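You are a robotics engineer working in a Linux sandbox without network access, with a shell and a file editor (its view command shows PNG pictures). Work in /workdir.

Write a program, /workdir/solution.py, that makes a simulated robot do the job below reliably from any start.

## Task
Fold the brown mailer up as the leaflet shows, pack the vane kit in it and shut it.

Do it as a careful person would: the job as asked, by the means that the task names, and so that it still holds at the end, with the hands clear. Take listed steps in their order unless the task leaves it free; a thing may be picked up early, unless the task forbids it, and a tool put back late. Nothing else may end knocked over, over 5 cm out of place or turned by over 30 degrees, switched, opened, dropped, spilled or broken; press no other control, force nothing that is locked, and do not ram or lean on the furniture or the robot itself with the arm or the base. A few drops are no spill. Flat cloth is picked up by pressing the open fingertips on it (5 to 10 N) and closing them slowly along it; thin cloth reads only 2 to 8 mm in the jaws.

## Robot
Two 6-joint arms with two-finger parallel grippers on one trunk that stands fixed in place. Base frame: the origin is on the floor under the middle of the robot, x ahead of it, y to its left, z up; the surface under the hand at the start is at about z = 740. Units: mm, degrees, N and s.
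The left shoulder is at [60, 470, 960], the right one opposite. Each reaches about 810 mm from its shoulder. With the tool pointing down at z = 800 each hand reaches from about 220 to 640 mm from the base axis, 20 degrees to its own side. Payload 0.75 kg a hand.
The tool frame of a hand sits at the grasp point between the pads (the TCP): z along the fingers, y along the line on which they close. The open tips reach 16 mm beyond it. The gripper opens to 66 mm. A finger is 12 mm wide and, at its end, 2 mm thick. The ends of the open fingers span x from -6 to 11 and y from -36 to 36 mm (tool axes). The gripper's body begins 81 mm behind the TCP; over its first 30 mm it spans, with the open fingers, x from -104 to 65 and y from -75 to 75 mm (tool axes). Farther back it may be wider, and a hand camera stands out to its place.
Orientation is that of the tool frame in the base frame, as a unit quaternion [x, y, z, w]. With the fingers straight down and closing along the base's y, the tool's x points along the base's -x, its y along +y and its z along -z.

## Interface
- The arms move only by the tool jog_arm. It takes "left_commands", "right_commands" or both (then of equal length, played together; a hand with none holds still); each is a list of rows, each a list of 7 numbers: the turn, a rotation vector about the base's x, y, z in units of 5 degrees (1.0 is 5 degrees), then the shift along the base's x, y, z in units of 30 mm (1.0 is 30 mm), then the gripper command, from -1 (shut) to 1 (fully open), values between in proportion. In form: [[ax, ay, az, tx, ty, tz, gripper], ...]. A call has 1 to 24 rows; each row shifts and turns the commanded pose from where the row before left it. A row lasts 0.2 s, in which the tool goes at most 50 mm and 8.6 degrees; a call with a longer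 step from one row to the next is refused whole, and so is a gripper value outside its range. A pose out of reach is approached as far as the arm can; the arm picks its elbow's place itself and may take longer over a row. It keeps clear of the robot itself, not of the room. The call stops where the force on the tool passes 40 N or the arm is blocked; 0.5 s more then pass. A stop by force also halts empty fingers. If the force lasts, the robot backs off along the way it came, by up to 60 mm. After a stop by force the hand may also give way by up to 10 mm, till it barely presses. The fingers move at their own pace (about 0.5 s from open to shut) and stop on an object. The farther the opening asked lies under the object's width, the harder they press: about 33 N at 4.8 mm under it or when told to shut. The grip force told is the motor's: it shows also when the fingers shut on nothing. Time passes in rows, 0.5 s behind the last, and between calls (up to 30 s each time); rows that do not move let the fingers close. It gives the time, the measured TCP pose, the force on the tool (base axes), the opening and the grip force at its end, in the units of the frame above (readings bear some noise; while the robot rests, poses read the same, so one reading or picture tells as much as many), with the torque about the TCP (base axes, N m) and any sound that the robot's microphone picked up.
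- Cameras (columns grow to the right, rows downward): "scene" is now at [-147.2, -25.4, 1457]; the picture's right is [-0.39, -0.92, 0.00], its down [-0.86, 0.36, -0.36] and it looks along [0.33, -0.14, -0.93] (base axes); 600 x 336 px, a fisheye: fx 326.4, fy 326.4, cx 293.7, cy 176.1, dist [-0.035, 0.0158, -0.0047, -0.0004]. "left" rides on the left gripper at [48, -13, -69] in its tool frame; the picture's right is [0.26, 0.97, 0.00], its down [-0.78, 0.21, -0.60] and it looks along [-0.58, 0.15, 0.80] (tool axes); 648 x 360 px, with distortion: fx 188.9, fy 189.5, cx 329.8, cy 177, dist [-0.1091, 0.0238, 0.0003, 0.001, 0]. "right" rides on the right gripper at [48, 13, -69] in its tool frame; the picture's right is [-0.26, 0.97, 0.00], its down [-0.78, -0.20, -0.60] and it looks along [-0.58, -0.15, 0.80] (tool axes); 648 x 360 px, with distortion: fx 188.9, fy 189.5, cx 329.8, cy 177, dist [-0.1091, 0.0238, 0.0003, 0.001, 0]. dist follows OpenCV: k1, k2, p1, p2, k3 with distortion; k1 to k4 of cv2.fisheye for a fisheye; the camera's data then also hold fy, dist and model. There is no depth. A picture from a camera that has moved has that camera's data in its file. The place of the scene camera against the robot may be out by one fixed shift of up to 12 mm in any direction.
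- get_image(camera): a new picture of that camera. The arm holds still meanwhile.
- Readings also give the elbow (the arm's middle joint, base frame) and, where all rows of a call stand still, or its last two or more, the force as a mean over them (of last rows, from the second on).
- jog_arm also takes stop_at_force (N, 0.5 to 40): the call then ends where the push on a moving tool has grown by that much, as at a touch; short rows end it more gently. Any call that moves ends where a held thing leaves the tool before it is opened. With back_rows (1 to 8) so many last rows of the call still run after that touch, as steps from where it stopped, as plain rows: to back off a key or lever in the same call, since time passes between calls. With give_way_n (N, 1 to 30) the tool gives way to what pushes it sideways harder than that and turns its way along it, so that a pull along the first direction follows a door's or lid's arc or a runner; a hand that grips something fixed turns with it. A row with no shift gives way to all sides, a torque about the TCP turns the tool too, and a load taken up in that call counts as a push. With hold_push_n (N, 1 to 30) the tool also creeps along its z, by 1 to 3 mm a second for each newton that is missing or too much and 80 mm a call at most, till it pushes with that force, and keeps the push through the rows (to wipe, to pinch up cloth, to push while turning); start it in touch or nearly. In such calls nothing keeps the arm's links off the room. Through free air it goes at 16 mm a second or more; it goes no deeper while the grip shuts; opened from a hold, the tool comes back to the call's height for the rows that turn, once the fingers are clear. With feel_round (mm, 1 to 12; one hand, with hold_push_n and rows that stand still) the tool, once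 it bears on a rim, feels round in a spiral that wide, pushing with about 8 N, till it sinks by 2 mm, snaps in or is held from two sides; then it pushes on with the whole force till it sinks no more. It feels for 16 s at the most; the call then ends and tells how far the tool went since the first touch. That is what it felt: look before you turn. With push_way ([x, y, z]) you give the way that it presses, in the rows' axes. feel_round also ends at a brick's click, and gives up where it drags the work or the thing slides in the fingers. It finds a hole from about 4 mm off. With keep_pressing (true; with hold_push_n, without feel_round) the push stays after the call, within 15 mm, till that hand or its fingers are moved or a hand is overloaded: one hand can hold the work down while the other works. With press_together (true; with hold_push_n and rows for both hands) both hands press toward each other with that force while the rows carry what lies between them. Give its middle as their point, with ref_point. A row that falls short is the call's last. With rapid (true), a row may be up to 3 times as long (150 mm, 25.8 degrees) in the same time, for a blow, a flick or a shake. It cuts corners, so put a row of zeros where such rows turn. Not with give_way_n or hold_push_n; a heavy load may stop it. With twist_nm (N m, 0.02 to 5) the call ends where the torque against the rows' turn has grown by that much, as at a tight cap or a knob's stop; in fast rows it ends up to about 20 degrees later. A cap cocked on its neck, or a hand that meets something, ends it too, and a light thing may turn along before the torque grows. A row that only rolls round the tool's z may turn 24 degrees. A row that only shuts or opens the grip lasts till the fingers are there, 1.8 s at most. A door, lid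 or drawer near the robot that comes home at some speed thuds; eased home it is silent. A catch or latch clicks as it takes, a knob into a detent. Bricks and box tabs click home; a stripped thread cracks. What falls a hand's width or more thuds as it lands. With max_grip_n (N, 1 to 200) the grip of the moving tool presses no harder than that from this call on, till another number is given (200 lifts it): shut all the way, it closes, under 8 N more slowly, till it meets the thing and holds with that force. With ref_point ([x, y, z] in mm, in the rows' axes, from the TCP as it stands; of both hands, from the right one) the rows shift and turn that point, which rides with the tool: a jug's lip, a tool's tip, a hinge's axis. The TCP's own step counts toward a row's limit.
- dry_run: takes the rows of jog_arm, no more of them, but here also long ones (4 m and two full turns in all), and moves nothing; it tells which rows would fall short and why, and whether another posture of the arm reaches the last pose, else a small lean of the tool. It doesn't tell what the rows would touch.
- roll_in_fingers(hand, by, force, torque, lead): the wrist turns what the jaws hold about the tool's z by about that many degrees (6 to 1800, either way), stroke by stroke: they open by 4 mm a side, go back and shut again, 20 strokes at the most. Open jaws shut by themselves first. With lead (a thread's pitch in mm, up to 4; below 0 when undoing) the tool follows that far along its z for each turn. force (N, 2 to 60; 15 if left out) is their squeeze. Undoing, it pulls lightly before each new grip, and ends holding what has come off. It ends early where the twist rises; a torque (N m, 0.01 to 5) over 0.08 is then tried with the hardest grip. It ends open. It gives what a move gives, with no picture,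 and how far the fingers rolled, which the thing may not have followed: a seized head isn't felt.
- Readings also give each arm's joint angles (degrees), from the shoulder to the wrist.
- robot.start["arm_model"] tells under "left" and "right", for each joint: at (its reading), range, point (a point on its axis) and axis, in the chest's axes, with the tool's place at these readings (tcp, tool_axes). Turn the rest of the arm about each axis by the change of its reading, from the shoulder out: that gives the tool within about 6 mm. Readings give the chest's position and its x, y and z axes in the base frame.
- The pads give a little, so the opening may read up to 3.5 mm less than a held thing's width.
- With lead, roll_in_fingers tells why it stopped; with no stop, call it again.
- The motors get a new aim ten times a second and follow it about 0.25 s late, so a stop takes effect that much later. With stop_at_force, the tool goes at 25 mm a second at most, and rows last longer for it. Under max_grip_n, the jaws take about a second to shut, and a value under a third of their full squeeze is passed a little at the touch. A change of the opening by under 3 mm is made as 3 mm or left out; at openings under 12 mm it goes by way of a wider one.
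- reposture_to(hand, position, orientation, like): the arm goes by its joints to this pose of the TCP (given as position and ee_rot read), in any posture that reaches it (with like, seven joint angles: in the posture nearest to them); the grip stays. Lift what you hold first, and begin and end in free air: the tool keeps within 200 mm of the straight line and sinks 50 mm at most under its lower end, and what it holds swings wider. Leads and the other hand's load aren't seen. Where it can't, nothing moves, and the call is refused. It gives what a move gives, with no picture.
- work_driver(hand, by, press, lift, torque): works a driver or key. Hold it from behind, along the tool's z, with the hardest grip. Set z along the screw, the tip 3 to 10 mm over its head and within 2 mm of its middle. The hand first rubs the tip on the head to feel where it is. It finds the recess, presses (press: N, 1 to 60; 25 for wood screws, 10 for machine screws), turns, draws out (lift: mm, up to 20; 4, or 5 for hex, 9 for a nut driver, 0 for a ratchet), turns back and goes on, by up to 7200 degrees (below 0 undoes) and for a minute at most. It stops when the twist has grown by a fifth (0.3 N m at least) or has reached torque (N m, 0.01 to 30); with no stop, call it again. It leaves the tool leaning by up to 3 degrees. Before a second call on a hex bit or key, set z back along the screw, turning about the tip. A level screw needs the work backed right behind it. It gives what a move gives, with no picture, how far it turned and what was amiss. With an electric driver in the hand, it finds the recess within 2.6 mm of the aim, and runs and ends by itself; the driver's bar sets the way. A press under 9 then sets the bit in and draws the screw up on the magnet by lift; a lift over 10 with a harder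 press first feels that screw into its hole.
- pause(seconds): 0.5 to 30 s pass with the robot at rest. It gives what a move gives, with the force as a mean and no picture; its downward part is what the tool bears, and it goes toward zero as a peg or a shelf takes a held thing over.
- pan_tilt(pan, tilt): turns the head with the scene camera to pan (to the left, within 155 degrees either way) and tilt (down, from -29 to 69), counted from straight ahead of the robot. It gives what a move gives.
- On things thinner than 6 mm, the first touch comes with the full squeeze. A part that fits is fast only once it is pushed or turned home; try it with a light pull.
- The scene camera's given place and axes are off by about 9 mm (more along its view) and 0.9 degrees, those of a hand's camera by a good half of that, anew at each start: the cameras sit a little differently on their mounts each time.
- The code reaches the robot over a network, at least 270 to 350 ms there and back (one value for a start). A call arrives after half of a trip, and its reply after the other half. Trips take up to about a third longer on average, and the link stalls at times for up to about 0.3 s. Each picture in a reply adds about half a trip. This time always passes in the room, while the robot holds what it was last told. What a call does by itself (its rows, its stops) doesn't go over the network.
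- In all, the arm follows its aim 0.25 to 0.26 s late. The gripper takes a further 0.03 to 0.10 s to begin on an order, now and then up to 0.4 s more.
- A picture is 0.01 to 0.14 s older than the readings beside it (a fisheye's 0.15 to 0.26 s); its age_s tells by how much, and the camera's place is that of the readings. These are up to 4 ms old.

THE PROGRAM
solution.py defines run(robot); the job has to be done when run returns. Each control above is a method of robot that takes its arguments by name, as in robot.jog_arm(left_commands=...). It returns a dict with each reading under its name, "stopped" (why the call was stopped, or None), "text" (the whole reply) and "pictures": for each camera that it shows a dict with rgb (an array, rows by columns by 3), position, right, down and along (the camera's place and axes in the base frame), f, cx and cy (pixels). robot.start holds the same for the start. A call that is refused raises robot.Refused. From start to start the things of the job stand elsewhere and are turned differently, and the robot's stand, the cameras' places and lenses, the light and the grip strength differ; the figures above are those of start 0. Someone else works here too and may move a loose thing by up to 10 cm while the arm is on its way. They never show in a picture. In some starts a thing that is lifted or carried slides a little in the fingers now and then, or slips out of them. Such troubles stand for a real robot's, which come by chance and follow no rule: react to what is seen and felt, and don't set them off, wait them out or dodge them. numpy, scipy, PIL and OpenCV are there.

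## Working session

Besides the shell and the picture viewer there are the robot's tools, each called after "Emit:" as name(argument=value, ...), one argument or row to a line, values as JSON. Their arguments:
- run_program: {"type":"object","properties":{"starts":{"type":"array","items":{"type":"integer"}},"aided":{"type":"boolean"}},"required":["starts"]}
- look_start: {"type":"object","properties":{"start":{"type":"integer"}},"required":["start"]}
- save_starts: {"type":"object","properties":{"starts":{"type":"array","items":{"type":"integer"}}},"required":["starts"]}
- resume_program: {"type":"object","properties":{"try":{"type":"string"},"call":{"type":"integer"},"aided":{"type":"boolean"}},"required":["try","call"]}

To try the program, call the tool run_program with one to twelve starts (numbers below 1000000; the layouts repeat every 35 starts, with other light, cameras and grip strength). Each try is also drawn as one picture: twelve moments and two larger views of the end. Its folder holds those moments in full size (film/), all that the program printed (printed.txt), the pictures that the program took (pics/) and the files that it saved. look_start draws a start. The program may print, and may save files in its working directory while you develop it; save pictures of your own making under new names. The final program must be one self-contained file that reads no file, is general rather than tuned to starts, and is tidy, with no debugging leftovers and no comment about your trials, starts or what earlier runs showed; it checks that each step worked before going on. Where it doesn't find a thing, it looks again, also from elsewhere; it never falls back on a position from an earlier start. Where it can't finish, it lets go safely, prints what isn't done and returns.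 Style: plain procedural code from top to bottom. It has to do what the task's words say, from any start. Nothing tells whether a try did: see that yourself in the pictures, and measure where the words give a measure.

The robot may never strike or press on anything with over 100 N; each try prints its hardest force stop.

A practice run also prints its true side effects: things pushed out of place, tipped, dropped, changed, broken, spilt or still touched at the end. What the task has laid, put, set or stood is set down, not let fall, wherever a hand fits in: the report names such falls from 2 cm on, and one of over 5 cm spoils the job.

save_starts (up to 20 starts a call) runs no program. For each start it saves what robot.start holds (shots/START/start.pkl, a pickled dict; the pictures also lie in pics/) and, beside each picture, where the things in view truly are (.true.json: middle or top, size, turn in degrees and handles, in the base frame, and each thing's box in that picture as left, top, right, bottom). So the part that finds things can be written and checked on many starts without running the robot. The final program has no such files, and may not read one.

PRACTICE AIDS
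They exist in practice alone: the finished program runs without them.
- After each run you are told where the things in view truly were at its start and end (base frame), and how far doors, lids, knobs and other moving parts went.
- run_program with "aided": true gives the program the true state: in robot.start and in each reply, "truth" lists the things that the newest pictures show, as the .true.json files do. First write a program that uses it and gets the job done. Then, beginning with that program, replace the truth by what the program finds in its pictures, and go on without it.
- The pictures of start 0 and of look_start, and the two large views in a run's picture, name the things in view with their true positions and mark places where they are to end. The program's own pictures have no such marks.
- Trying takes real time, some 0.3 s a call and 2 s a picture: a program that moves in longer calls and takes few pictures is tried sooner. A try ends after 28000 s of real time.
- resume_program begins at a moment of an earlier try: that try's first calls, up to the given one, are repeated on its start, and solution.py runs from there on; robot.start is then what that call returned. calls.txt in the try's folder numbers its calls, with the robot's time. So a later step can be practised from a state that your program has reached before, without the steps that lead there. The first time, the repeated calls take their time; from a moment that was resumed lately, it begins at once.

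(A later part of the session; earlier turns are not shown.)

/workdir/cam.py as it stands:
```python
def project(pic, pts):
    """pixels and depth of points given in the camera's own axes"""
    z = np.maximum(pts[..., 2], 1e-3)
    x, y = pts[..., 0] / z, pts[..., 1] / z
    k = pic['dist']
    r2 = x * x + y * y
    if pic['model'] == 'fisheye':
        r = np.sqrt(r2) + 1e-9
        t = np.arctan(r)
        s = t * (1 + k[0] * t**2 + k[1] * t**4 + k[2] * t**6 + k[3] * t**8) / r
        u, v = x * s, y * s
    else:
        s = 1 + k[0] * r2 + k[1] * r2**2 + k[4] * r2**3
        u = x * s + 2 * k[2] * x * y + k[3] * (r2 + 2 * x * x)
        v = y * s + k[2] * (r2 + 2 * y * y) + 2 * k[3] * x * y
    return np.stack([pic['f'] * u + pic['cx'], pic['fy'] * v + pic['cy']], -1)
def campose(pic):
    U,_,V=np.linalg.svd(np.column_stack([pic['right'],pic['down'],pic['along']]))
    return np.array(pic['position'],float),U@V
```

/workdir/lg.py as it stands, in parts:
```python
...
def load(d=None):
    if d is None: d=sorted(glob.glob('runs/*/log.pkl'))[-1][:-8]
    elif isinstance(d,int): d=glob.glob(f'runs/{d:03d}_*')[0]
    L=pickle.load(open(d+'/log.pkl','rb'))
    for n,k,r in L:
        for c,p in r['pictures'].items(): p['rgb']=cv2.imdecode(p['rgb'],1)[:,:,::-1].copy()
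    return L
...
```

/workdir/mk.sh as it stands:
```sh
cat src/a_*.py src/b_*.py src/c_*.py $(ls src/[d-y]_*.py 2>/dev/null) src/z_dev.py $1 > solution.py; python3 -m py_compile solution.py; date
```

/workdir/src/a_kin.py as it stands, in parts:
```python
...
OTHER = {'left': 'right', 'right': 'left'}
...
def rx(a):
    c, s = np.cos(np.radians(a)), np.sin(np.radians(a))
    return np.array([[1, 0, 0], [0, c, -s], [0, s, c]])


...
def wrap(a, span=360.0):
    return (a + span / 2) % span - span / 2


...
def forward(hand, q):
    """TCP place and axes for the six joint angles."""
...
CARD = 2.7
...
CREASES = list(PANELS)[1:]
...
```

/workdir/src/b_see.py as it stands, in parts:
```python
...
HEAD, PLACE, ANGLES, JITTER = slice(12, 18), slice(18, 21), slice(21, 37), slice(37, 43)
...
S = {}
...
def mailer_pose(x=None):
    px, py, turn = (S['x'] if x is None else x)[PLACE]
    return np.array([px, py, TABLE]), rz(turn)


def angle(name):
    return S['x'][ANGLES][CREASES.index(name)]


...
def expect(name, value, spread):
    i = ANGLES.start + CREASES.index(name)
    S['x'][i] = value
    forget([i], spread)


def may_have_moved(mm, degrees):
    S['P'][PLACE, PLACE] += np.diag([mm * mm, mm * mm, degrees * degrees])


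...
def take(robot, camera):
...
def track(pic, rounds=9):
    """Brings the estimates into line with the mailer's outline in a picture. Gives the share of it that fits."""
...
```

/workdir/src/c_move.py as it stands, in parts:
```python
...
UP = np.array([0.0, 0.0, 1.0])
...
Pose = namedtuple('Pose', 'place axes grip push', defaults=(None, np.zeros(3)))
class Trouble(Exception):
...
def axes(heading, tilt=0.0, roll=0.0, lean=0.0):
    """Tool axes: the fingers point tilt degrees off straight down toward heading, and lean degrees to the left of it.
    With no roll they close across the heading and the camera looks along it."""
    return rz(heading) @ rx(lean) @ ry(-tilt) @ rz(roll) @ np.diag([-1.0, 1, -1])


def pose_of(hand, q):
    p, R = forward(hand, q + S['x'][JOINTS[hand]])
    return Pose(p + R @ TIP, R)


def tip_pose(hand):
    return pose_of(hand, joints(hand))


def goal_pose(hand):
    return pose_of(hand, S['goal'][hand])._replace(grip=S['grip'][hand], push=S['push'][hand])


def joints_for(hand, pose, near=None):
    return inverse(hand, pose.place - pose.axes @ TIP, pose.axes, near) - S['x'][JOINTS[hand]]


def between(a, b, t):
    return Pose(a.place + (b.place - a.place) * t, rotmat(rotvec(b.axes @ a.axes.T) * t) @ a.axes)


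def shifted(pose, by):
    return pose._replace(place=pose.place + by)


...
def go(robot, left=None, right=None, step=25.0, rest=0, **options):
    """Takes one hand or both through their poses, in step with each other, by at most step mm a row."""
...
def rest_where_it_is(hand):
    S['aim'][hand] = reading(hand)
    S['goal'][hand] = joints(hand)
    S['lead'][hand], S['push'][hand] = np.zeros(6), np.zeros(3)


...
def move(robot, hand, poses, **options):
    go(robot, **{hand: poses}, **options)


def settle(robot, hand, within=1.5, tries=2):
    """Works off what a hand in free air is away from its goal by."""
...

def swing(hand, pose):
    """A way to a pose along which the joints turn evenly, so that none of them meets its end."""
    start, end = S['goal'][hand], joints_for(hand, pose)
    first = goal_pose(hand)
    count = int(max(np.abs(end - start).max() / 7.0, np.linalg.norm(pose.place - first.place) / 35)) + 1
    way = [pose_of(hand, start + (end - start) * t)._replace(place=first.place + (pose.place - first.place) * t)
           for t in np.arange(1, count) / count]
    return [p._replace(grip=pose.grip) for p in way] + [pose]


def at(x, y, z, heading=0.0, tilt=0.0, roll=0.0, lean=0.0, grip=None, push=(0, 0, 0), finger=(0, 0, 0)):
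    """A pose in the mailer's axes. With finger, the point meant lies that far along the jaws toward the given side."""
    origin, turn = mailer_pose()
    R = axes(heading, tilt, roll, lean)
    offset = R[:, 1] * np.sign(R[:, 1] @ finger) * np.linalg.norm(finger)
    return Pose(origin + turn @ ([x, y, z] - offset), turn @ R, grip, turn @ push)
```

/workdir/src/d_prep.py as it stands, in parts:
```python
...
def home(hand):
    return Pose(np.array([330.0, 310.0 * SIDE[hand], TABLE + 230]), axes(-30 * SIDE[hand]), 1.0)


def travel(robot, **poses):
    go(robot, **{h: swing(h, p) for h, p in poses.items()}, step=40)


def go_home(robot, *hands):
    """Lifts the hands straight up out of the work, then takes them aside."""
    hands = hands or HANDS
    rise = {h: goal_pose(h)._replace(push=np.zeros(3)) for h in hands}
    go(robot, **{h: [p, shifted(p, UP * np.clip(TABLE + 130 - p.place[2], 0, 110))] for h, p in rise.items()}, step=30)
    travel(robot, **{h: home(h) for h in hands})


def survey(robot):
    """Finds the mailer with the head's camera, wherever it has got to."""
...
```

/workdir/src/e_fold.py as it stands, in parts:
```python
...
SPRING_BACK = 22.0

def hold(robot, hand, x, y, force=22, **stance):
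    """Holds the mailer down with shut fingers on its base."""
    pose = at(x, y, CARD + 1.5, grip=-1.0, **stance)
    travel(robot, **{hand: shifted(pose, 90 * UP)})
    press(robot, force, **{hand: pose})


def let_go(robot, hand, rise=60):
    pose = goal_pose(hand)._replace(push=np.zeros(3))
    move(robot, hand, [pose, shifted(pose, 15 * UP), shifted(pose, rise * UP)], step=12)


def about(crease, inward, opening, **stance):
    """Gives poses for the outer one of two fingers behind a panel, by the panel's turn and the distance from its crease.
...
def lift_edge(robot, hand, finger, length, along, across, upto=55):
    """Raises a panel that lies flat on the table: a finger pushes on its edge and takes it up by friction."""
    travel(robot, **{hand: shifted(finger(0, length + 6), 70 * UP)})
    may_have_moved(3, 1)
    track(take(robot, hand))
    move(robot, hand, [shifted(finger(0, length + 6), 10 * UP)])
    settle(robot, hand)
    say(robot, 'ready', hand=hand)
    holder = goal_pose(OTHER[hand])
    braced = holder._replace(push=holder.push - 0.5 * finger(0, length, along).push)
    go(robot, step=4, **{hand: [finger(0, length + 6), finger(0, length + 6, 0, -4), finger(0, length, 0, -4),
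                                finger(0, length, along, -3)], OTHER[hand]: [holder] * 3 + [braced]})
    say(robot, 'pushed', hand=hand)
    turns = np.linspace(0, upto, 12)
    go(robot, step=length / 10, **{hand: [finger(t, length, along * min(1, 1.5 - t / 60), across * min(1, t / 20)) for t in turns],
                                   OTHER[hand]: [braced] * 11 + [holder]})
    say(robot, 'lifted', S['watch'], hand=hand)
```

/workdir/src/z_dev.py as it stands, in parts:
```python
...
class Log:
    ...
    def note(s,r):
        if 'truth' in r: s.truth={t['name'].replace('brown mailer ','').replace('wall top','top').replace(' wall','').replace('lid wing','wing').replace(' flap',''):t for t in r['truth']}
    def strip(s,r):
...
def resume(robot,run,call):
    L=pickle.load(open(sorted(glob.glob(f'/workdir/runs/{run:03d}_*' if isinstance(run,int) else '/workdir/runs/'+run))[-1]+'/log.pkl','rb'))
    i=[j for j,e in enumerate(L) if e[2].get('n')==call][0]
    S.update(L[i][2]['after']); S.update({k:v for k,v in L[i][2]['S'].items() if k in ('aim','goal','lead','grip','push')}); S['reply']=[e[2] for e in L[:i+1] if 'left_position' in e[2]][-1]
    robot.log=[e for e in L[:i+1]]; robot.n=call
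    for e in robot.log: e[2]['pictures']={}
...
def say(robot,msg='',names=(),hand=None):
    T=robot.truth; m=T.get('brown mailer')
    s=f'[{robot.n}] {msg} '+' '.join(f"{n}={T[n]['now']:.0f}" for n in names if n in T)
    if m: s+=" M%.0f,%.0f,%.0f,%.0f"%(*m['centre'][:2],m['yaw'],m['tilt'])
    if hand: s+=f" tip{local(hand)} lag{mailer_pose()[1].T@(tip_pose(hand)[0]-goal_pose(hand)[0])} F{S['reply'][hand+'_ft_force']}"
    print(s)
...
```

```bash
cd /workdir && python3 - <<'EOF'
import re
s=open('src/c_move.py').read()
old=s[s.index('def swing(hand, pose):'):s.index('def at(x, y, z')]
new='''def posture_for(hand, poses):
    """Joint angles at the first pose, with the wrist bent the way that leaves its joints room through all of them."""
    choices = []
    for flip in (1, -1):
        q = joints_for(hand, poses[0])
        way = [np.r_[q[:3], wrap(q[3:] * [1, flip, 1] + np.array([90, 0, 90]) * (1 - flip))]]
        for a, b in zip(poses, poses[1:]):
            for t in (0.25, 0.5, 0.75, 1):
                way.append(joints_for(hand, between(a, b, t), way[-1]))
        room = ([175, 115, 175] - np.abs(np.array(way)[:, 3:] - [0, 10, 0])).min()
        choices.append((min(room, 25), way[0][4] * S['goal'][hand][4] > 0, flip, way[0]))
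    return max(choices)[-1]


def reposture(robot, hand, q):
    p, R = forward(hand, q)
    try:
        S['reply'] = robot.reposture_to(hand=hand, position=p.tolist(), orientation=Rotation.from_matrix(R).as_quat().tolist(),
                                        like=np.insert(q, 2, 0).tolist())
    except robot.Refused as refusal:
        raise Trouble(str(refusal))
    rest_where_it_is(hand)
    if S['reply']['stopped']:
        raise Trouble(S['reply']['stopped'])
    S['aim'][hand], S['goal'][hand] = (p, R), q


def swing(hand, pose, end):
    """A way to a pose along which the joints turn evenly, so that none of them meets its end."""
    start, first = S['goal'][hand], goal_pose(hand)
    count = int(max(np.abs(end - start).max() / 7.0, np.linalg.norm(pose.place - first.place) / 35)) + 1
    way = [pose_of(hand, start + (end - start) * t)._replace(place=first.place + (pose.place - first.place) * t)
           for t in np.arange(1, count) / count]
    return [p._replace(grip=pose.grip) for p in way] + [pose]


def travel(robot, then=(), **poses):
    """Takes hands through free air to these poses, ready for the ones that follow."""
    ways = {}
    for hand, pose in poses.items():
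        end = posture_for(hand, [pose, *then])
        if end[4] * S['goal'][hand][4] < 0:
            reposture(robot, hand, end)
        ways[hand] = swing(hand, pose, end)
    go(robot, **ways, step=40)


def backed(pose, by):
    """The pose drawn back along its fingers."""
    return shifted(pose, -by * pose.axes[:, 2])


'''
s=s.replace(old,new)
open('src/c_move.py','w').write(s)
s=open('src/d_prep.py').read()
old=s[s.index('def travel('):s.index('def go_home')]
s=s.replace(old,'')
open('src/d_prep.py','w').write(s)
s=open('src/e_fold.py').read()
s=s.replace("travel(robot, **{hand: shifted(finger(0, length + 6), 70 * UP)})","travel(robot, then=[finger(0, length), finger(90, length)], **{hand: shifted(finger(0, length + 6), 70 * UP)})")
s+='''

def bend_wall(robot, name, degrees):
    """Takes the front or back wall by its right ear and turns it about its crease, with the base against the table."""
    side = 1 if name == 'back' else -1

    def grasp(turn, grip, push=0.0):
        origin, frame = mailer_pose()
        wall = rx(side * (turn - 90))
        return Pose(origin + frame @ ([95, side * 52.5, CARD / 2] + wall @ [0, 0, 15]), frame @ wall @ axes(180, 43), grip, -push * UP)

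    first = np.clip(angle(name), 72, 90)
    travel(robot, then=[grasp(first, 0), grasp(degrees, 0)], right=shifted(backed(grasp(first, 0.4), 70), 40 * UP))
    may_have_moved(2, 1)
    print(track(take(robot, 'right')))
    move(robot, 'right', [backed(grasp(first, 0.4), 60), grasp(first, 0.4)], step=15)
    say(robot, 'round', S['watch'], hand='right')
    move(robot, 'right', [grasp(first, -1.0)], rest=3)
    say(robot, 'shut', S['watch'], hand='right')
    move(robot, 'right', [grasp(t, -1.0, 5) for t in np.linspace(first, degrees, 6)], step=6)
    say(robot, f'bent {degrees}', S['watch'], hand='right')
    last = degrees - SPRING_BACK - 4
    move(robot, 'right', [grasp(last, -1.0, 5), grasp(last, -1.0), grasp(last, -0.3)], step=8, rest=2)
    move(robot, 'right', [backed(grasp(last, -0.3), 70)], step=15)
    say(robot, 'left', S['watch'], hand='right')
    expect(name, last, 6)
'''
open('src/e_fold.py','w').write(s)
EOF
cat > e10.py <<'EOF'
def main(robot):
    resume(robot,"015_start9",59); W=S['watch']=['back','lid','right wing','right back ear']
    hold(robot,'left',20,-20,heading=0,tilt=25); say(robot,'hold',hand='left')
    f=about((90,52.5,3),(0,-1),66,heading=180,tilt=40,lean=6)
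    lift_edge(robot,'right',f,143.5,8,2)
    move(robot,'right',[f(75,122,0,2),f(88,115,0,2)],step=10); say(robot,'88',W,'right')
    take(robot,'scene')
    move(robot,'right',[f(52,135),backed(f(52,135),70)],step=12); say(robot,'back',W,'right')
    expect('back',55,8); expect('lid',0,3)
    h=goal_pose('left'); o,M=mailer_pose(); d=np.array([375-o[0],0,0]); S['x'][PLACE]+=d
    go(robot,left=[shifted(h,d)._replace(push=h.push+[4,0,0]),shifted(h,d)],right=[home('right')],step=12); say(robot,'dragged',W,'left')
    let_go(robot,'left'); go_home(robot)
    survey(robot); print(S['x'][PLACE],angle('back'),angle('lid'))
    W=S['watch']=['front','back']
    hold(robot,'left',5,-5,heading=0,tilt=28,roll=0); say(robot,'hold',hand='left')
    f=about((28,-52.5,3),(0,1),66,heading=180,tilt=40,lean=-6)
    lift_edge(robot,'right',f,53,11,5)
    move(robot,'right',[f(75,45,0,5),f(92,42,0,6)],step=6); say(robot,'92',W,'right')
    move(robot,'right',[f(62,48),shifted(f(62,48),40*UP)],step=10); say(robot,'back',W,'right')
    expect('front',65,8)
    let_go(robot,'left'); go_home(robot)
    survey(robot); print(S['x'][PLACE],angle('front'),angle('back'),angle('lid'))
    for n in ('front','back'):
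        S['watch']=[n,f'right {n} ear']
        bend_wall(robot,n,112); go_home(robot,'right')
        survey(robot); say(robot,f"{S['x'][PLACE]} {angle('front'):.1f} {angle('back'):.1f} {angle('lid'):.1f}",['front','back','lid'])
EOF
sh mk.sh e10.py
```

```text
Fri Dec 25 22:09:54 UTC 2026
```

Emit:
resume_program(
  try="015_start9",
  call=59,
  aided=true,
)

```text
start 9: the program ran to its end; ended at 146 s after 19 calls; force stops 0; side effects: none; picture: runs/021_start9/film.png
truly, at the start (base frame, mm): brown mailer middle [349.0, 27.0, 741.0], turned -67.0 degrees; vane kit middle [481.0, -197.0, 753.0], turned -141.0 degrees; brown mailer inside top [352.0, 29.0, 743.0], turned -67.0 degrees; brown mailer right front ear middle [319.0, -102.0, 741.0], turned to -0.0 degrees (shut 90.0, open 0.0); brown mailer left outer wall middle [304.0, 133.0, 741.0], turned to -0.0 degrees (shut 90.0, open 0.0); brown mailer left wall top middle [292.0, 160.0, 741.0], turned to 0.0 degrees (shut 90.0, open 0.0); brown mailer left back ear middle [378.0, 156.0, 741.0], turned to 0.0 degrees (shut 90.0, open 0.0); brown mailer left inner wall middle [281.0, 187.0, 741.0], turned to 0.0 degrees (shut 90.0, open 0.0); brown mailer right wall top middle [405.0, -106.0, 741.0], turned to 0.0 degrees (shut 90.0, open 0.0); brown mailer right inner wall middle [416.0, -133.0, 741.0], turned to 0.0 degrees (shut 90.0, open 0.0); brown mailer right outer wall middle [393.0, -79.0, 741.0], turned to -0.0 degrees (shut 90.0, open 0.0); brown mailer left front ear middle [235.0, 96.0, 741.0], turned to -0.0 degrees (shut 90.0, open 0.0); brown mailer back wall middle [422.0, 58.0, 741.0], turned to -0.0 degrees (shut 90.0, open 0.0); brown mailer front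 wall middle [276.0, -4.0, 741.0], turned to 0.0 degrees (shut 90.0, open 0.0); brown mailer left lid wing middle [456.0, 177.0, 741.0], turned to 0.0 degrees (shut 90.0, open 0.0); brown mailer right back ear middle [462.0, -42.0, 741.0], turned to 0.0 degrees (shut 90.0, open 0.0)
truly, at the end (base frame, mm): brown mailer middle [370.0, -12.0, 741.0], turned -86.0 degrees; vane kit middle [479.0, -334.0, 753.0], turned -155.0 degrees; brown mailer left outer wall middle [362.0, 103.0, 742.0], turned to 0.4 degrees (shut 90.0, open 0.0); brown mailer left front ear middle [285.0, 90.0, 742.0], turned to 0.3 degrees (shut 90.0, open 0.0); brown mailer front wall middle [292.0, -18.0, 742.0], turned to 0.5 degrees (shut 90.0, open 0.0); brown mailer left wall top middle [360.0, 133.0, 742.0], turned to -0.1 degrees (shut 90.0, open 0.0); brown mailer left back ear middle [440.0, 101.0, 742.0], turned to 0.3 degrees (shut 90.0, open 0.0); brown mailer back wall middle [449.0, -6.0, 741.0], turned to 0.0 degrees (shut 90.0, open 0.0); brown mailer left inner wall middle [358.0, 162.0, 742.0], turned to 0.1 degrees (shut 90.0, open 0.0); brown mailer right front ear middle [301.0, -125.0, 742.0], turned to 0.1 degrees (shut 90.0, open 0.0); brown mailer right outer wall middle [379.0, -127.0, 742.0], turned to 0.5 degrees (shut 90.0, open 0.0); brown mailer left lid wing middle [520.0, 95.0, 742.0], turned to 0.2 degrees (shut 90.0, open 0.0); brown mailer lid middle [526.0, -1.0, 742.0], turned to 0.0 degrees (shut 90.0, open 0.0); brown mailer right back ear middle [456.0, -114.0, 742.0], turned to 0.1 degrees (shut 90.0, open 0.0); brown mailer right wall top middle [381.0, -156.0, 742.0], turned to -0.1 degrees (shut 90.0, open 0.0); brown mailer right inner wall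 middle [383.0, -186.0, 742.0], turned to 0.1 degrees (shut 90.0, open 0.0)
truly, parts that move: brown mailer right front ear turns from 90 (shut) to 0 (open) degrees: -0 at the start, -0 to 0.1 on the way, 0.1 at the end; brown mailer left outer wall turns from 90 (shut) to 0 (open) degrees: -0 at the start, -0 to 0.5 on the way, 0.4 at the end; brown mailer left wall top turns from 90 (shut) to 0 (open) degrees: 0 at the start, -0.1 to 0 on the way, -0.1 at the end; brown mailer left back ear turns from 90 (shut) to 0 (open) degrees: 0 at the start, 0 to 0.3 on the way, 0.3 at the end; brown mailer left inner wall turns from 90 (shut) to 0 (open) degrees: 0 at the start, 0 to 0.1 on the way, 0.1 at the end; brown mailer right wall top turns from 90 (shut) to 0 (open) degrees: 0 at the start, -0.1 to 0 on the way, -0.1 at the end; brown mailer right inner wall turns from 90 (shut) to 0 (open) degrees: 0 at the start, 0 to 0.1 on the way, 0.1 at the end; brown mailer right outer wall turns from 90 (shut) to 0 (open) degrees: -0 at the start, -0 to 0.6 on the way, 0.5 at the end
[62] hold  M320,-6,-86,0 tip[ 19.4 -24.9   8.6] lag[-0.6 -4.9  4.4] F[-5.9, 9.6, 24.1]
[66] ready  M320,-7,-86,0 tip[ 90.  170.   16.1] lag[ 0.   0.8 -0.4] F[-2.4, -1.4, 0.1]
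[67] pushed  M322,-8,-86,0 tip[ 90.3 166.1   8.1] lag[0.3 2.9 1.7] F[11.7, -0.2, 8.6]
[68] lifted back=-0 lid=0 right wing=0 right back ear=0 M323,-9,-86,0 tip[ 89.4  91.6 108. ] lag[ -0.6 -10.3 -16. ] F[4.6, 2.6, -1.1]
[69] 88 back=-0 lid=-0 right back ear=0 M323,-9,-86,0 tip[ 89.9  19.8 116. ] lag[-0.1 -3.9 -5.4] F[5.1, 2.8, -2.1]
[71] back back=-0 lid=-0 right wing=0 right back ear=0 M323,-9,-86,0 tip[137.3 102.6 158.3] lag[ 2.3 -5.8 -7.9] F[5.0, 2.3, -0.5]
[72] dragged back=0 lid=0 right back ear=0 M369,-13,-86,0 tip[ 20.4 -30.3   8.4] lag[ 3.8 -8.1  4. ] F[-8.1, 6.3, 20.9]
[369.9  -9.6  93.6] 49.12001236326894 -0.056288319584611425
TROUBLE left hand out of reach, approached as far as the arm can: row 2 (row 2: joint 2 at its end (1 is at the shoulder); short by 10.0 mm and 0.0 degrees)
```

```bash
cd /workdir && python3 - <<'EOF'
s=open('src/z_dev.py').read()
s=s.replace("if 'truth' in r: s.truth={t[","if 'truth' in r: s.truth=s.truth|{t[")
s+='''def cheat(robot):
    for n in CREASES:
        if n in robot.truth: expect(n,robot.truth[n]['now'],1.0)
'''
open('src/z_dev.py','w').write(s)
EOF
cat > e11.py <<'EOF'
def main(robot):
    resume(robot,"015_start9",59); W=S['watch']=['back','lid']
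    hold(robot,'left',20,-20,heading=0,tilt=25); hand='right'; length=143.5
    for N,down,tilt,lean in ((8,1,40,6),(12,1,40,6),(12,-1,40,6),(12,1,25,6),(8,1,25,6),(15,2,40,6)):
        finger=about((90,52.5,3),(0,-1),66,heading=180,tilt=tilt,lean=lean)
        travel(robot, then=[finger(0, length), finger(90, length)], **{hand: shifted(finger(0, length + 6), 50 * UP)})
        may_have_moved(3, 1); track(take(robot, hand))
        move(robot, hand, [shifted(finger(0, length + 7), 10 * UP)]); settle(robot, hand)
        move(robot,hand,[finger(0, length + 7), finger(0, length + 7, 0, -3)],step=4); say(robot,f'--{N} {down} {tilt} land',hand=hand)
        dz=(tip_pose(hand).place-goal_pose(hand).place)[2]
        g=lambda *a: shifted(finger(*a),dz*UP)
        move(robot,hand,[g(0, length + 7, 0, -down),g(0, length+1, 0, -down),g(0, length, N, -down)],step=3); say(robot,'push',hand=hand)
        if N==12 and down==1: take(robot,hand)
        move(robot,hand,[g(2,length,N,1),g(8,length,N,1.5)],step=4); say(robot,'lift',W,hand=hand)
        move(robot,hand,[g(8,length+12)],step=6)
EOF
sh mk.sh e11.py
```

```text
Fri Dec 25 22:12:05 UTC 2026
```

Emit:
resume_program(
  try="015_start9",
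  call=59,
  aided=true,
)

```text
start 9: the program ran to its end; ended at 189 s after 57 calls; force stops 0; side effects: vk box is still touched; picture: runs/022_start9/film.png
truly, at the start (base frame, mm): brown mailer middle [349.0, 27.0, 741.0], turned -67.0 degrees; vane kit middle [481.0, -197.0, 753.0], turned -141.0 degrees; brown mailer inside top [352.0, 29.0, 743.0], turned -67.0 degrees; brown mailer right front ear middle [319.0, -102.0, 741.0], turned to -0.0 degrees (shut 90.0, open 0.0); brown mailer left outer wall middle [304.0, 133.0, 741.0], turned to -0.0 degrees (shut 90.0, open 0.0); brown mailer left wall top middle [292.0, 160.0, 741.0], turned to 0.0 degrees (shut 90.0, open 0.0); brown mailer left back ear middle [378.0, 156.0, 741.0], turned to 0.0 degrees (shut 90.0, open 0.0); brown mailer left inner wall middle [281.0, 187.0, 741.0], turned to 0.0 degrees (shut 90.0, open 0.0); brown mailer right wall top middle [405.0, -106.0, 741.0], turned to 0.0 degrees (shut 90.0, open 0.0); brown mailer right inner wall middle [416.0, -133.0, 741.0], turned to 0.0 degrees (shut 90.0, open 0.0); brown mailer right outer wall middle [393.0, -79.0, 741.0], turned to -0.0 degrees (shut 90.0, open 0.0); brown mailer left front ear middle [235.0, 96.0, 741.0], turned to -0.0 degrees (shut 90.0, open 0.0); brown mailer back wall middle [422.0, 58.0, 741.0], turned to -0.0 degrees (shut 90.0, open 0.0); brown mailer front wall middle [276.0, -4.0, 741.0], turned to 0.0 degrees (shut 90.0, open 0.0); brown mailer left lid wing middle [456.0, 177.0, 741.0], turned to 0.0 degrees (shut 90.0, open 0.0); brown mailer right back ear middle [462.0, -42.0, 741.0], turned to 0.0 degrees (shut 90.0, open 0.0)
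truly, at the end (base frame, mm): brown mailer middle [320.0, -7.0, 741.0], turned -86.0 degrees; vane kit middle [479.0, -334.0, 753.0], turned -155.0 degrees; brown mailer inside top [324.0, -7.0, 743.0], turned -86.0 degrees; brown mailer right lid wing middle [484.0, -92.0, 742.0], turned to 0.0 degrees (shut 90.0, open 0.0); brown mailer front wall middle [242.0, -13.0, 742.0], turned to 0.1 degrees (shut 90.0, open 0.0); brown mailer right back ear middle [405.0, -109.0, 742.0], turned to 0.0 degrees (shut 90.0, open 0.0); brown mailer lid middle [477.0, 4.0, 741.0], turned to -0.0 degrees (shut 90.0, open 0.0); brown mailer right outer wall middle [329.0, -122.0, 742.0], turned to 0.0 degrees (shut 90.0, open 0.0); brown mailer back wall middle [399.0, -2.0, 741.0], turned to -0.0 degrees (shut 90.0, open 0.0); brown mailer right front ear middle [251.0, -120.0, 742.0], turned to 0.0 degrees (shut 90.0, open 0.0); brown mailer tuck flap middle [550.0, 9.0, 742.0], turned to 0.1 degrees (shut 90.0, open 0.0); brown mailer left front ear middle [235.0, 95.0, 742.0], turned to 0.0 degrees (shut 90.0, open 0.0); brown mailer left outer wall middle [312.0, 108.0, 742.0], turned to 0.0 degrees (shut 90.0, open 0.0); brown mailer right wall top middle [331.0, -152.0, 742.0], turned to -0.1 degrees (shut 90.0, open 0.0); brown mailer left wall top middle [310.0, 137.0, 742.0], turned to -0.1 degrees (shut 90.0, open 0.0); brown mailer left back ear middle [390.0, 106.0, 742.0], turned to 0.0 degrees (shut 90.0, open 0.0)
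truly, parts that move: brown mailer right front ear turns from 90 (shut) to 0 (open) degrees: -0 at the start, -0 to -0 on the way, 0 at the end; brown mailer left outer wall turns from 90 (shut) to 0 (open) degrees: -0 at the start, -0 to -0 on the way, 0 at the end; brown mailer left wall top turns from 90 (shut) to 0 (open) degrees: 0 at the start, -0.1 to 0 on the way, -0.1 at the end; brown mailer left back ear turns from 90 (shut) to 0 (open) degrees: 0 at the start, 0 to 0.1 on the way, 0 at the end; brown mailer left inner wall turns from 90 (shut) to 0 (open) degrees: 0 at the start, 0 to 0.1 on the way, 0.1 at the end; brown mailer right wall top turns from 90 (shut) to 0 (open) degrees: 0 at the start, -0.1 to 0 on the way, -0.1 at the end; brown mailer right inner wall turns from 90 (shut) to 0 (open) degrees: 0 at the start, 0 to 0.1 on the way, 0.1 at the end; brown mailer right outer wall turns from 90 (shut) to 0 (open) degrees: -0 at the start, -0 to -0 on the way, 0 at the end
[68] --8 1 40 land  M320,-5,-86,0 tip[ 89.8 173.3   8.1] lag[-0.2  3.1  1.7] F[-4.7, -4.8, 12.0]
[69] push  M320,-6,-86,0 tip[ 90.9 163.    8.4] lag[ 0.9 -0.2  0.3] F[10.1, 0.1, 2.8]
[70] lift back=-0 lid=-0 M320,-6,-86,0 tip[ 86.2 135.9  13.8] lag[ -3.8 -25.9 -14.3] F[5.2, 1.3, -2.9]
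[77] --12 1 40 land  M320,-6,-86,0 tip[ 90.8 170.5   8.2] lag[0.8 0.3 1.8] F[-6.7, -4.5, 11.9]
[78] push  M320,-6,-86,0 tip[ 85.7 153.7  11.3] lag[-4.3 -9.5  3. ] F[8.0, -2.6, 4.9]
[80] lift back=-0 lid=-0 M320,-6,-86,0 tip[ 79.  131.8  13.9] lag[-11.  -29.9 -14.3] F[4.8, 3.1, -3.9]
[86] --12 -1 40 land  M320,-6,-86,0 tip[ 89.7 171.9   7.6] lag[-0.3  1.7  1.2] F[-0.6, -0.9, 9.3]
[87] push  M320,-6,-86,0 tip[ 80.6 149.   11.5] lag[ -9.4 -14.2   3.8] F[6.5, 0.7, 3.2]
[88] lift back=-0 lid=-0 M320,-6,-86,0 tip[ 78.6 133.4  16.9] lag[-11.4 -28.4 -10.7] F[4.9, 3.4, -3.5]
[95] --12 1 25 land  M320,-7,-86,0 tip[ 90.7 169.1   6.4] lag[ 0.7 -1.1 -0. ] F[-2.5, -1.9, 7.9]
[96] push  M320,-7,-86,0 tip[ 80.9 150.6  10.1] lag[ -9.1 -12.6   3.6] F[6.7, 0.8, 2.6]
[98] lift back=-0 lid=-0 M320,-7,-86,0 tip[ 77.  138.7  19.2] lag[-13.  -23.1  -7.2] F[5.2, 3.6, -3.4]
[104] --8 1 25 land  M320,-7,-86,0 tip[ 90.6 170.7   6.3] lag[ 0.6  0.5 -0.1] F[0.4, 0.1, 7.4]
[105] push  M320,-7,-86,0 tip[ 86.4 156.4   9.6] lag[-3.6 -6.8  3.3] F[6.1, 2.2, 3.1]
[106] lift back=0 lid=-0 M320,-7,-86,0 tip[ 81.7 145.7  21.6] lag[ -8.3 -16.1  -4.7] F[5.5, 4.2, -3.1]
[113] --15 2 40 land  M321,-7,-86,0 tip[ 89.4 172.5   7.2] lag[-0.6  2.3  0.7] F[-1.2, -2.5, 7.4]
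[114] push  M320,-7,-86,0 tip[ 85.2 149.4  10.9] lag[ -4.8 -13.7   3.7] F[7.7, -1.8, 6.1]
[115] lift back=-0 lid=-0 M320,-7,-86,0 tip[ 79.1 128.9  12.5] lag[-10.9 -32.9 -14.7] F[4.0, 2.5, -3.0]
```

```bash
cd /workdir && sed -i 's/heading=180,tilt=tilt/heading=160.5,tilt=tilt/; s/((8,1,40,6),(12,1,40,6),(12,-1,40,6),(12,1,25,6),(8,1,25,6),(15,2,40,6))/((8,1,40,6),(12,1,40,6),(12,-1,40,8),(10,1,25,8),(6,1,30,8))/' e11.py && sh mk.sh e11.py
```

```text
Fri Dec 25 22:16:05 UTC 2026
```

Emit:
resume_program(
  try="015_start9",
  call=59,
  aided=true,
)

```text
start 9: the program ran to its end; ended at 175 s after 48 calls; force stops 0; side effects: vk box is still touched; picture: runs/023_start9/film.png
truly, at the start (base frame, mm): brown mailer middle [349.0, 27.0, 741.0], turned -67.0 degrees; vane kit middle [481.0, -197.0, 753.0], turned -141.0 degrees; brown mailer inside top [352.0, 29.0, 743.0], turned -67.0 degrees; brown mailer right front ear middle [319.0, -102.0, 741.0], turned to -0.0 degrees (shut 90.0, open 0.0); brown mailer left outer wall middle [304.0, 133.0, 741.0], turned to -0.0 degrees (shut 90.0, open 0.0); brown mailer left wall top middle [292.0, 160.0, 741.0], turned to 0.0 degrees (shut 90.0, open 0.0); brown mailer left back ear middle [378.0, 156.0, 741.0], turned to 0.0 degrees (shut 90.0, open 0.0); brown mailer left inner wall middle [281.0, 187.0, 741.0], turned to 0.0 degrees (shut 90.0, open 0.0); brown mailer right wall top middle [405.0, -106.0, 741.0], turned to 0.0 degrees (shut 90.0, open 0.0); brown mailer right inner wall middle [416.0, -133.0, 741.0], turned to 0.0 degrees (shut 90.0, open 0.0); brown mailer right outer wall middle [393.0, -79.0, 741.0], turned to -0.0 degrees (shut 90.0, open 0.0); brown mailer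 left front ear middle [235.0, 96.0, 741.0], turned to -0.0 degrees (shut 90.0, open 0.0); brown mailer back wall middle [422.0, 58.0, 741.0], turned to -0.0 degrees (shut 90.0, open 0.0); brown mailer front wall middle [276.0, -4.0, 741.0], turned to 0.0 degrees (shut 90.0, open 0.0); brown mailer left lid wing middle [456.0, 177.0, 741.0], turned to 0.0 degrees (shut 90.0, open 0.0); brown mailer right back ear middle [462.0, -42.0, 741.0], turned to 0.0 degrees (shut 90.0, open 0.0)
truly, at the end (base frame, mm): brown mailer middle [317.0, -12.0, 741.0], turned -89.0 degrees; vane kit middle [479.0, -334.0, 753.0], turned -155.0 degrees; brown mailer inside top [321.0, -12.0, 743.0], turned -89.0 degrees; brown mailer right lid wing middle [476.0, -105.0, 742.0], turned to 1.4 degrees (shut 90.0, open 0.0); brown mailer front wall middle [238.0, -14.0, 742.0], turned to 0.1 degrees (shut 90.0, open 0.0); brown mailer lid middle [473.0, -9.0, 742.0], turned to -0.1 degrees (shut 90.0, open 0.0); brown mailer tuck flap middle [547.0, -8.0, 742.0], turned to 0.0 degrees (shut 90.0, open 0.0); brown mailer right back ear middle [397.0, -119.0, 742.0], turned to 0.0 degrees (shut 90.0, open 0.0); brown mailer back wall middle [396.0, -11.0, 742.0], turned to 0.1 degrees (shut 90.0, open 0.0); brown mailer right outer wall middle [319.0, -127.0, 742.0], turned to 0.0 degrees (shut 90.0, open 0.0); brown mailer right front ear middle [242.0, -122.0, 742.0], turned to 0.0 degrees (shut 90.0, open 0.0); brown mailer left front ear middle [237.0, 94.0, 742.0], turned to 0.0 degrees (shut 90.0, open 0.0); brown mailer left outer wall middle [315.0, 103.0, 742.0], turned to 0.0 degrees (shut 90.0, open 0.0); brown mailer right wall top middle [320.0, -157.0, 742.0], turned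 to -0.1 degrees (shut 90.0, open 0.0); brown mailer left wall top middle [314.0, 132.0, 742.0], turned to -0.1 degrees (shut 90.0, open 0.0); brown mailer left back ear middle [392.0, 97.0, 742.0], turned to 0.0 degrees (shut 90.0, open 0.0)
truly, parts that move: brown mailer right front ear turns from 90 (shut) to 0 (open) degrees: -0 at the start, -0 to -0 on the way, 0 at the end; brown mailer left outer wall turns from 90 (shut) to 0 (open) degrees: -0 at the start, -0 to -0 on the way, 0 at the end; brown mailer left wall top turns from 90 (shut) to 0 (open) degrees: 0 at the start, -0.1 to 0 on the way, -0.1 at the end; brown mailer left back ear turns from 90 (shut) to 0 (open) degrees: 0 at the start, 0 to 0.1 on the way, 0 at the end; brown mailer left inner wall turns from 90 (shut) to 0 (open) degrees: 0 at the start, 0 to 0.1 on the way, 0.1 at the end; brown mailer right wall top turns from 90 (shut) to 0 (open) degrees: 0 at the start, -0.1 to 0 on the way, -0.1 at the end; brown mailer right inner wall turns from 90 (shut) to 0 (open) degrees: 0 at the start, 0 to 0.1 on the way, 0.1 at the end; brown mailer right outer wall turns from 90 (shut) to 0 (open) degrees: -0 at the start, -0 to -0 on the way, 0 at the end
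[68] --8 1 40 land  M320,-8,-86,0 tip[ 79.  174.4   8.8] lag[-0.1  2.4  2.3] F[-4.4, -4.8, 10.9]
[69] push  M320,-8,-86,0 tip[ 81.3 164.3   8.7] lag[ 2.2 -0.7 -0.1] F[14.7, 2.4, 0.2]
[70] lift back=3 lid=4 M319,-9,-87,0 tip[ 85.2 160.1  24. ] lag[ 6.1 -3.6 -4.7] F[16.3, -1.6, -2.8]
[77] --12 1 40 land  M319,-10,-87,0 tip[ 79.  172.3   9. ] lag[-0.   0.2  2.5] F[-6.2, -5.6, 11.4]
[78] push  M319,-10,-87,0 tip[ 81.1 163.3   8.6] lag[ 2.  -1.8 -0.4] F[17.0, -0.8, -1.4]
[80] lift back=3 lid=3 M317,-11,-88,0 tip[ 84.3 160.1  22.3] lag[ 5.3 -3.6 -6.6] F[15.0, -2.6, -2.4]
[87] --12 -1 40 land  M317,-11,-88,0 tip[ 79.8 172.3   9.5] lag[0.7 0.1 1.9] F[-8.6, -5.9, 14.1]
[88] push  M317,-11,-88,0 tip[ 78.3 164.7  13. ] lag[-0.8 -0.5  3.5] F[16.9, 0.4, -1.7]
[89] lift back=4 lid=7 M317,-11,-88,0 tip[ 79.4 162.   31.7] lag[ 0.3 -1.8  2.3] F[16.4, 0.2, -0.5]
[96] --10 1 25 land  M317,-12,-88,0 tip[ 78.2 172.    8.5] lag[-0.9 -0.2  0.9] F[-5.3, -4.1, 12.0]
[97] push  M317,-12,-89,0 tip[ 77.8 165.3   9. ] lag[-1.3  0.1  0.5] F[16.4, 1.6, -3.3]
[98] lift back=5 lid=5 M317,-12,-89,0 tip[ 78.  163.1  29.5] lag[-1.1 -0.7  1. ] F[14.3, 0.7, -2.3]
[104] --6 1 30 land  M317,-12,-89,0 tip[ 80.2 172.7   8.6] lag[1.1 0.5 1. ] F[-9.4, -7.6, 11.7]
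[105] push  M317,-12,-89,0 tip[ 80.  164.4   8.6] lag[ 0.9 -0.8  0. ] F[10.8, 3.3, -1.8]
[106] lift back=5 lid=4 M317,-12,-89,0 tip[ 80.  162.7  28.7] lag[ 0.9 -1.1  0.2] F[10.7, 1.2, -2.4]
```

```bash
cd /workdir && python3 - <<'EOF'
s=open('src/e_fold.py').read()
old=s[s.index('    holder = goal_pose(OTHER[hand])'):s.index("    say(robot, 'lifted'")]
new='''    move(robot, hand, [finger(0, length + 6), finger(0, length + 6, 0, -3)], step=4)
    lag = (tip_pose(hand).place - goal_pose(hand).place) * UP
    move(robot, hand, [shifted(p, lag) for p in (finger(0, length + 6, 0, -1), finger(0, length, 0, -1), finger(0, length, along, -1))],
         step=3)
    say(robot, 'pushed', hand=hand)
    move(robot, hand, [shifted(finger(t, length, along * min(1, 1.25 - t / 48), across * min(1, t / 20)), lag)
                       for t in np.linspace(0, upto, 12)], step=length / 10)
'''
s=s.replace(old,new)
open('src/e_fold.py','w').write(s)
s=open('e10.py').read()
s=s.replace("heading=180,tilt=40,lean=6)\n    lift_edge(robot,'right',f,143.5,8,2)","heading=160.5,tilt=30,lean=8)\n    lift_edge(robot,'right',f,143.5,6,2)")
s=s.replace("f(75,122,0,2),f(88,115,0,2)","f(75,122,0,2,heading=170,tilt=36),f(88,115,0,2,heading=180,tilt=40)").replace("[f(52,135),backed(f(52,135),70)]","[f(52,135,heading=180,tilt=40),backed(f(52,135,heading=180,tilt=40),70)]")
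s=s.replace("    survey(robot);","    take(robot,'scene'); cheat(robot); survey(robot);").replace("tilt=40,lean=-6","tilt=35,lean=-7")
open('e10.py','w').write(s)
EOF
sh mk.sh e10.py
```

```text
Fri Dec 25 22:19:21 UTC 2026
```

Emit:
resume_program(
  try="015_start9",
  call=59,
  aided=true,
)

```text
start 9: the program ran to its end; ended at 118 s after 11 calls; force stops 1, the hardest at 40 N; side effects: none; picture: runs/024_start9/film.png
truly, at the start (base frame, mm): brown mailer middle [349.0, 27.0, 741.0], turned -67.0 degrees; vane kit middle [481.0, -197.0, 753.0], turned -141.0 degrees; brown mailer inside top [352.0, 29.0, 743.0], turned -67.0 degrees; brown mailer right front ear middle [319.0, -102.0, 741.0], turned to -0.0 degrees (shut 90.0, open 0.0); brown mailer left outer wall middle [304.0, 133.0, 741.0], turned to -0.0 degrees (shut 90.0, open 0.0); brown mailer left wall top middle [292.0, 160.0, 741.0], turned to 0.0 degrees (shut 90.0, open 0.0); brown mailer left back ear middle [378.0, 156.0, 741.0], turned to 0.0 degrees (shut 90.0, open 0.0); brown mailer left inner wall middle [281.0, 187.0, 741.0], turned to 0.0 degrees (shut 90.0, open 0.0); brown mailer right wall top middle [405.0, -106.0, 741.0], turned to 0.0 degrees (shut 90.0, open 0.0); brown mailer right inner wall middle [416.0, -133.0, 741.0], turned to 0.0 degrees (shut 90.0, open 0.0); brown mailer right outer wall middle [393.0, -79.0, 741.0], turned to -0.0 degrees (shut 90.0, open 0.0); brown mailer left front ear middle [235.0, 96.0, 741.0], turned to -0.0 degrees (shut 90.0, open 0.0); brown mailer back wall middle [422.0, 58.0, 741.0], turned to -0.0 degrees (shut 90.0, open 0.0); brown mailer front wall middle [276.0, -4.0, 741.0], turned to 0.0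 degrees (shut 90.0, open 0.0); brown mailer left lid wing middle [456.0, 177.0, 741.0], turned to 0.0 degrees (shut 90.0, open 0.0); brown mailer right back ear middle [462.0, -42.0, 741.0], turned to 0.0 degrees (shut 90.0, open 0.0)
truly, at the end (base frame, mm): brown mailer middle [316.0, -7.0, 741.0], turned -87.0 degrees; vane kit middle [479.0, -334.0, 753.0], turned -155.0 degrees; brown mailer inside top [320.0, -7.0, 743.0], turned -87.0 degrees; brown mailer right lid wing middle [478.0, -96.0, 742.0], turned to 1.3 degrees (shut 90.0, open 0.0); brown mailer front wall middle [238.0, -11.0, 742.0], turned to 0.4 degrees (shut 90.0, open 0.0); brown mailer lid middle [473.0, 0.0, 742.0], turned to 0.5 degrees (shut 90.0, open 0.0); brown mailer right back ear middle [399.0, -111.0, 742.0], turned to 0.0 degrees (shut 90.0, open 0.0); brown mailer tuck flap middle [546.0, 4.0, 743.0], turned to 0.0 degrees (shut 90.0, open 0.0); brown mailer back wall middle [396.0, -3.0, 741.0], turned to -0.0 degrees (shut 90.0, open 0.0); brown mailer right outer wall middle [322.0, -122.0, 742.0], turned to 0.1 degrees (shut 90.0, open 0.0); brown mailer right front ear middle [244.0, -119.0, 742.0], turned to 0.1 degrees (shut 90.0, open 0.0); brown mailer left outer wall middle [311.0, 107.0, 742.0], turned to 0.3 degrees (shut 90.0, open 0.0); brown mailer left front ear middle [234.0, 96.0, 742.0], turned to 0.2 degrees (shut 90.0, open 0.0); brown mailer right wall top middle [324.0, -152.0, 742.0], turned to -0.1 degrees (shut 90.0, open 0.0); brown mailer left back ear middle [389.0, 104.0, 742.0], turned to 0.2 degrees (shut 90.0, open 0.0); brown mailer left wall top middle [309.0, 137.0, 742.0], turned to -0.1 degrees (shut 90.0, open 0.0)
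truly, parts that move: brown mailer right front ear turns from 90 (shut) to 0 (open) degrees: -0 at the start, -0 to 0.1 on the way, 0.1 at the end; brown mailer left outer wall turns from 90 (shut) to 0 (open) degrees: -0 at the start, -0 to 0.3 on the way, 0.3 at the end; brown mailer left wall top turns from 90 (shut) to 0 (open) degrees: 0 at the start, -0.1 to 0 on the way, -0.1 at the end; brown mailer left back ear turns from 90 (shut) to 0 (open) degrees: 0 at the start, 0 to 0.2 on the way, 0.2 at the end; brown mailer left inner wall turns from 90 (shut) to 0 (open) degrees: 0 at the start, 0 to 0.1 on the way, 0.1 at the end; brown mailer right wall top turns from 90 (shut) to 0 (open) degrees: 0 at the start, -0.1 to 0 on the way, -0.1 at the end; brown mailer right inner wall turns from 90 (shut) to 0 (open) degrees: 0 at the start, 0 to 0.1 on the way, 0.1 at the end; brown mailer right outer wall turns from 90 (shut) to 0 (open) degrees: -0 at the start, -0 to 0.1 on the way, 0.1 at the end
[62] hold  M319,-6,-86,0 tip[ 19.7 -24.9   8.6] lag[-0.3 -4.9  4.4] F[-5.7, 9.3, 24.3]
[67] ready  M320,-6,-86,0 tip[ 80.4 169.5  10.8] lag[ 1.3 -1.7 -6.8] F[5.0, 3.1, -2.2]
[69] pushed  M320,-7,-86,0 tip[ 79.6 165.2   9.6] lag[ 0.6 -0.  -0. ] F[11.2, 1.1, 1.8]
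TROUBLE stopped in row 4 (left hand): the force on the tool passed its limit at 40 N (the readings are from after the stop); the commanded pose is now the measured one
```

```bash
cd /workdir && python3 - <<'EOF'
from lg import *
L=load(24)
for n,k,r in L[-9:]:
    print(r['n'],n,list(k),{a:len(b) for a,b in k.items() if isinstance(b,list)},r.get('left_ft_force'),r.get('left_position'),r.get('right_ft_force'),r.get('right_position'),r.get('time_s'))
print(L[-1][2]['text'][:1500]); print(np.array(L[-1][1]['right_commands'])[:6])
EOF
```

```text
62 jog_arm ['left_commands'] {'left_commands': 4} [-5.7, 9.3, 24.3] [290.7, -17.9, 762.3] [3.6, 0.2, -1.3] [339.1, -307.8, 987.8] 105.0
63 jog_arm ['right_commands'] {'right_commands': 11} [-5.5, 9.6, 27.2] [290.9, -18.2, 762.2] [-3.6, -2.4, 0.6] [486.5, -70.6, 819.5] 108.1
64 get_image ['camera'] {} None None None None None
65 jog_arm ['right_commands'] {'right_commands': 4} [-6.3, 9.5, 27.4] [291.0, -18.4, 762.2] [-3.2, -2.3, 2.8] [488.6, -78.5, 761.0] 110.6
66 jog_arm ['right_commands'] {'right_commands': 2} [-4.1, 9.9, 27.2] [290.8, -18.3, 762.1] [0.4, 0.9, -1.4] [491.1, -78.2, 761.0] 111.8
67 jog_arm ['right_commands'] {'right_commands': 2} [-5.2, 9.5, 27.9] [290.9, -18.3, 762.1] [5.0, 3.1, -2.2] [489.7, -77.9, 759.2] 113.1
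68 jog_arm ['right_commands'] {'right_commands': 4} [-4.0, 7.4, 25.1] [291.1, -18.3, 762.0] [-8.8, -8.8, 15.0] [490.6, -76.3, 757.9] 114.8
69 jog_arm ['right_commands'] {'right_commands': 5} [-5.3, 9.3, 28.1] [290.9, -18.7, 762.1] [11.2, 1.1, 1.8] [485.0, -77.5, 758.0] 116.7
70 jog_arm ['right_commands'] {'right_commands': 13} [-2.3, -0.3, 2.0] [290.4, -19.5, 762.5] [-5.0, -3.4, 1.9] [484.0, -79.5, 764.8] 118.2
time_s: 118.2
left_position: [290.4, -19.5, 762.5]
left_ee_rot: [0.7, 0.682, -0.15, 0.152]
left_ft_force: [-2.3, -0.3, 2.0]
left_torque: [-0.14, -0.04, 0.03]
left_gripper_width: 0.0
left_gripper_force: 0.0
left_joint angles: [60.4, 41.7, 0.0, 90.2, 25.5, 28.8, -51.6]
left_elbow: [180.9, 258.0, 1143.9]
right_position: [484.0, -79.5, 764.8]
right_ee_rot: [-0.596, 0.763, 0.183, 0.169]
right_ft_force: [-5.0, -3.4, 1.9]
right_torque: [-0.05, 0.1, 0.1]
right_gripper_width: 65.8
right_gripper_force: 0.1
right_joint angles: [35.3, 48.8, 0.0, 76.4, 34.4, 40.7, -64.3]
right_elbow: [275.9, -316.8, 1113.0]
right joints allow a turn about the tool's z of: [240.0, -110.0]
chest position: [-0.1, -0.1, 960.2]
chest axes: [[1.0, 0.0, 0.0], [0.0, 1.0, 0.0], [0.0, 0.0, 1.0]]
head pan, tilt: [0.0, 50.1]
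stops so far: 1, the hardest at 40 N
stopped in row 4 (left hand): the force on the tool passed its limit at 40 N (the readings are from after the stop); the commanded pose is now the measured one
[[ 0.04 -0.04 -0.01  0.03  0.03  0.08  1.  ]
 [-0.12  0.24  0.1  -0.17 -0.06  0.38  1.  ]
 [ 0.   -0.01 -0.01 -0.05 -0.01  0.41  1.  ]
 [ 0.01 -0.02 -0.03 -0.07 -0.02  0.42  1.  ]
 [ 0.02 -0.03 -0.03 -0.09 -0.02  0.43  1.  ]
 [ 0.01 -0.02 -0.03 -0.12 -0.04  0.39  1.  ]]
```

View /workdir/runs/024_start9/film/11_118s.png

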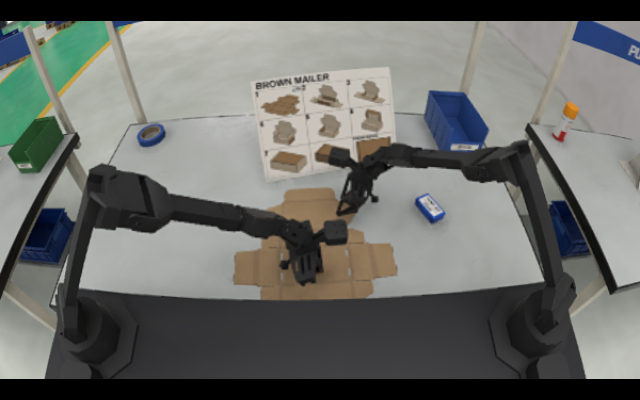

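```bash
cd /workdir && sed -i 's/def hold(robot, hand, x, y, force=22/def hold(robot, hand, x, y, force=16/' src/e_fold.py && sh mk.sh e10.py
```

```text
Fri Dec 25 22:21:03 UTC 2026
```

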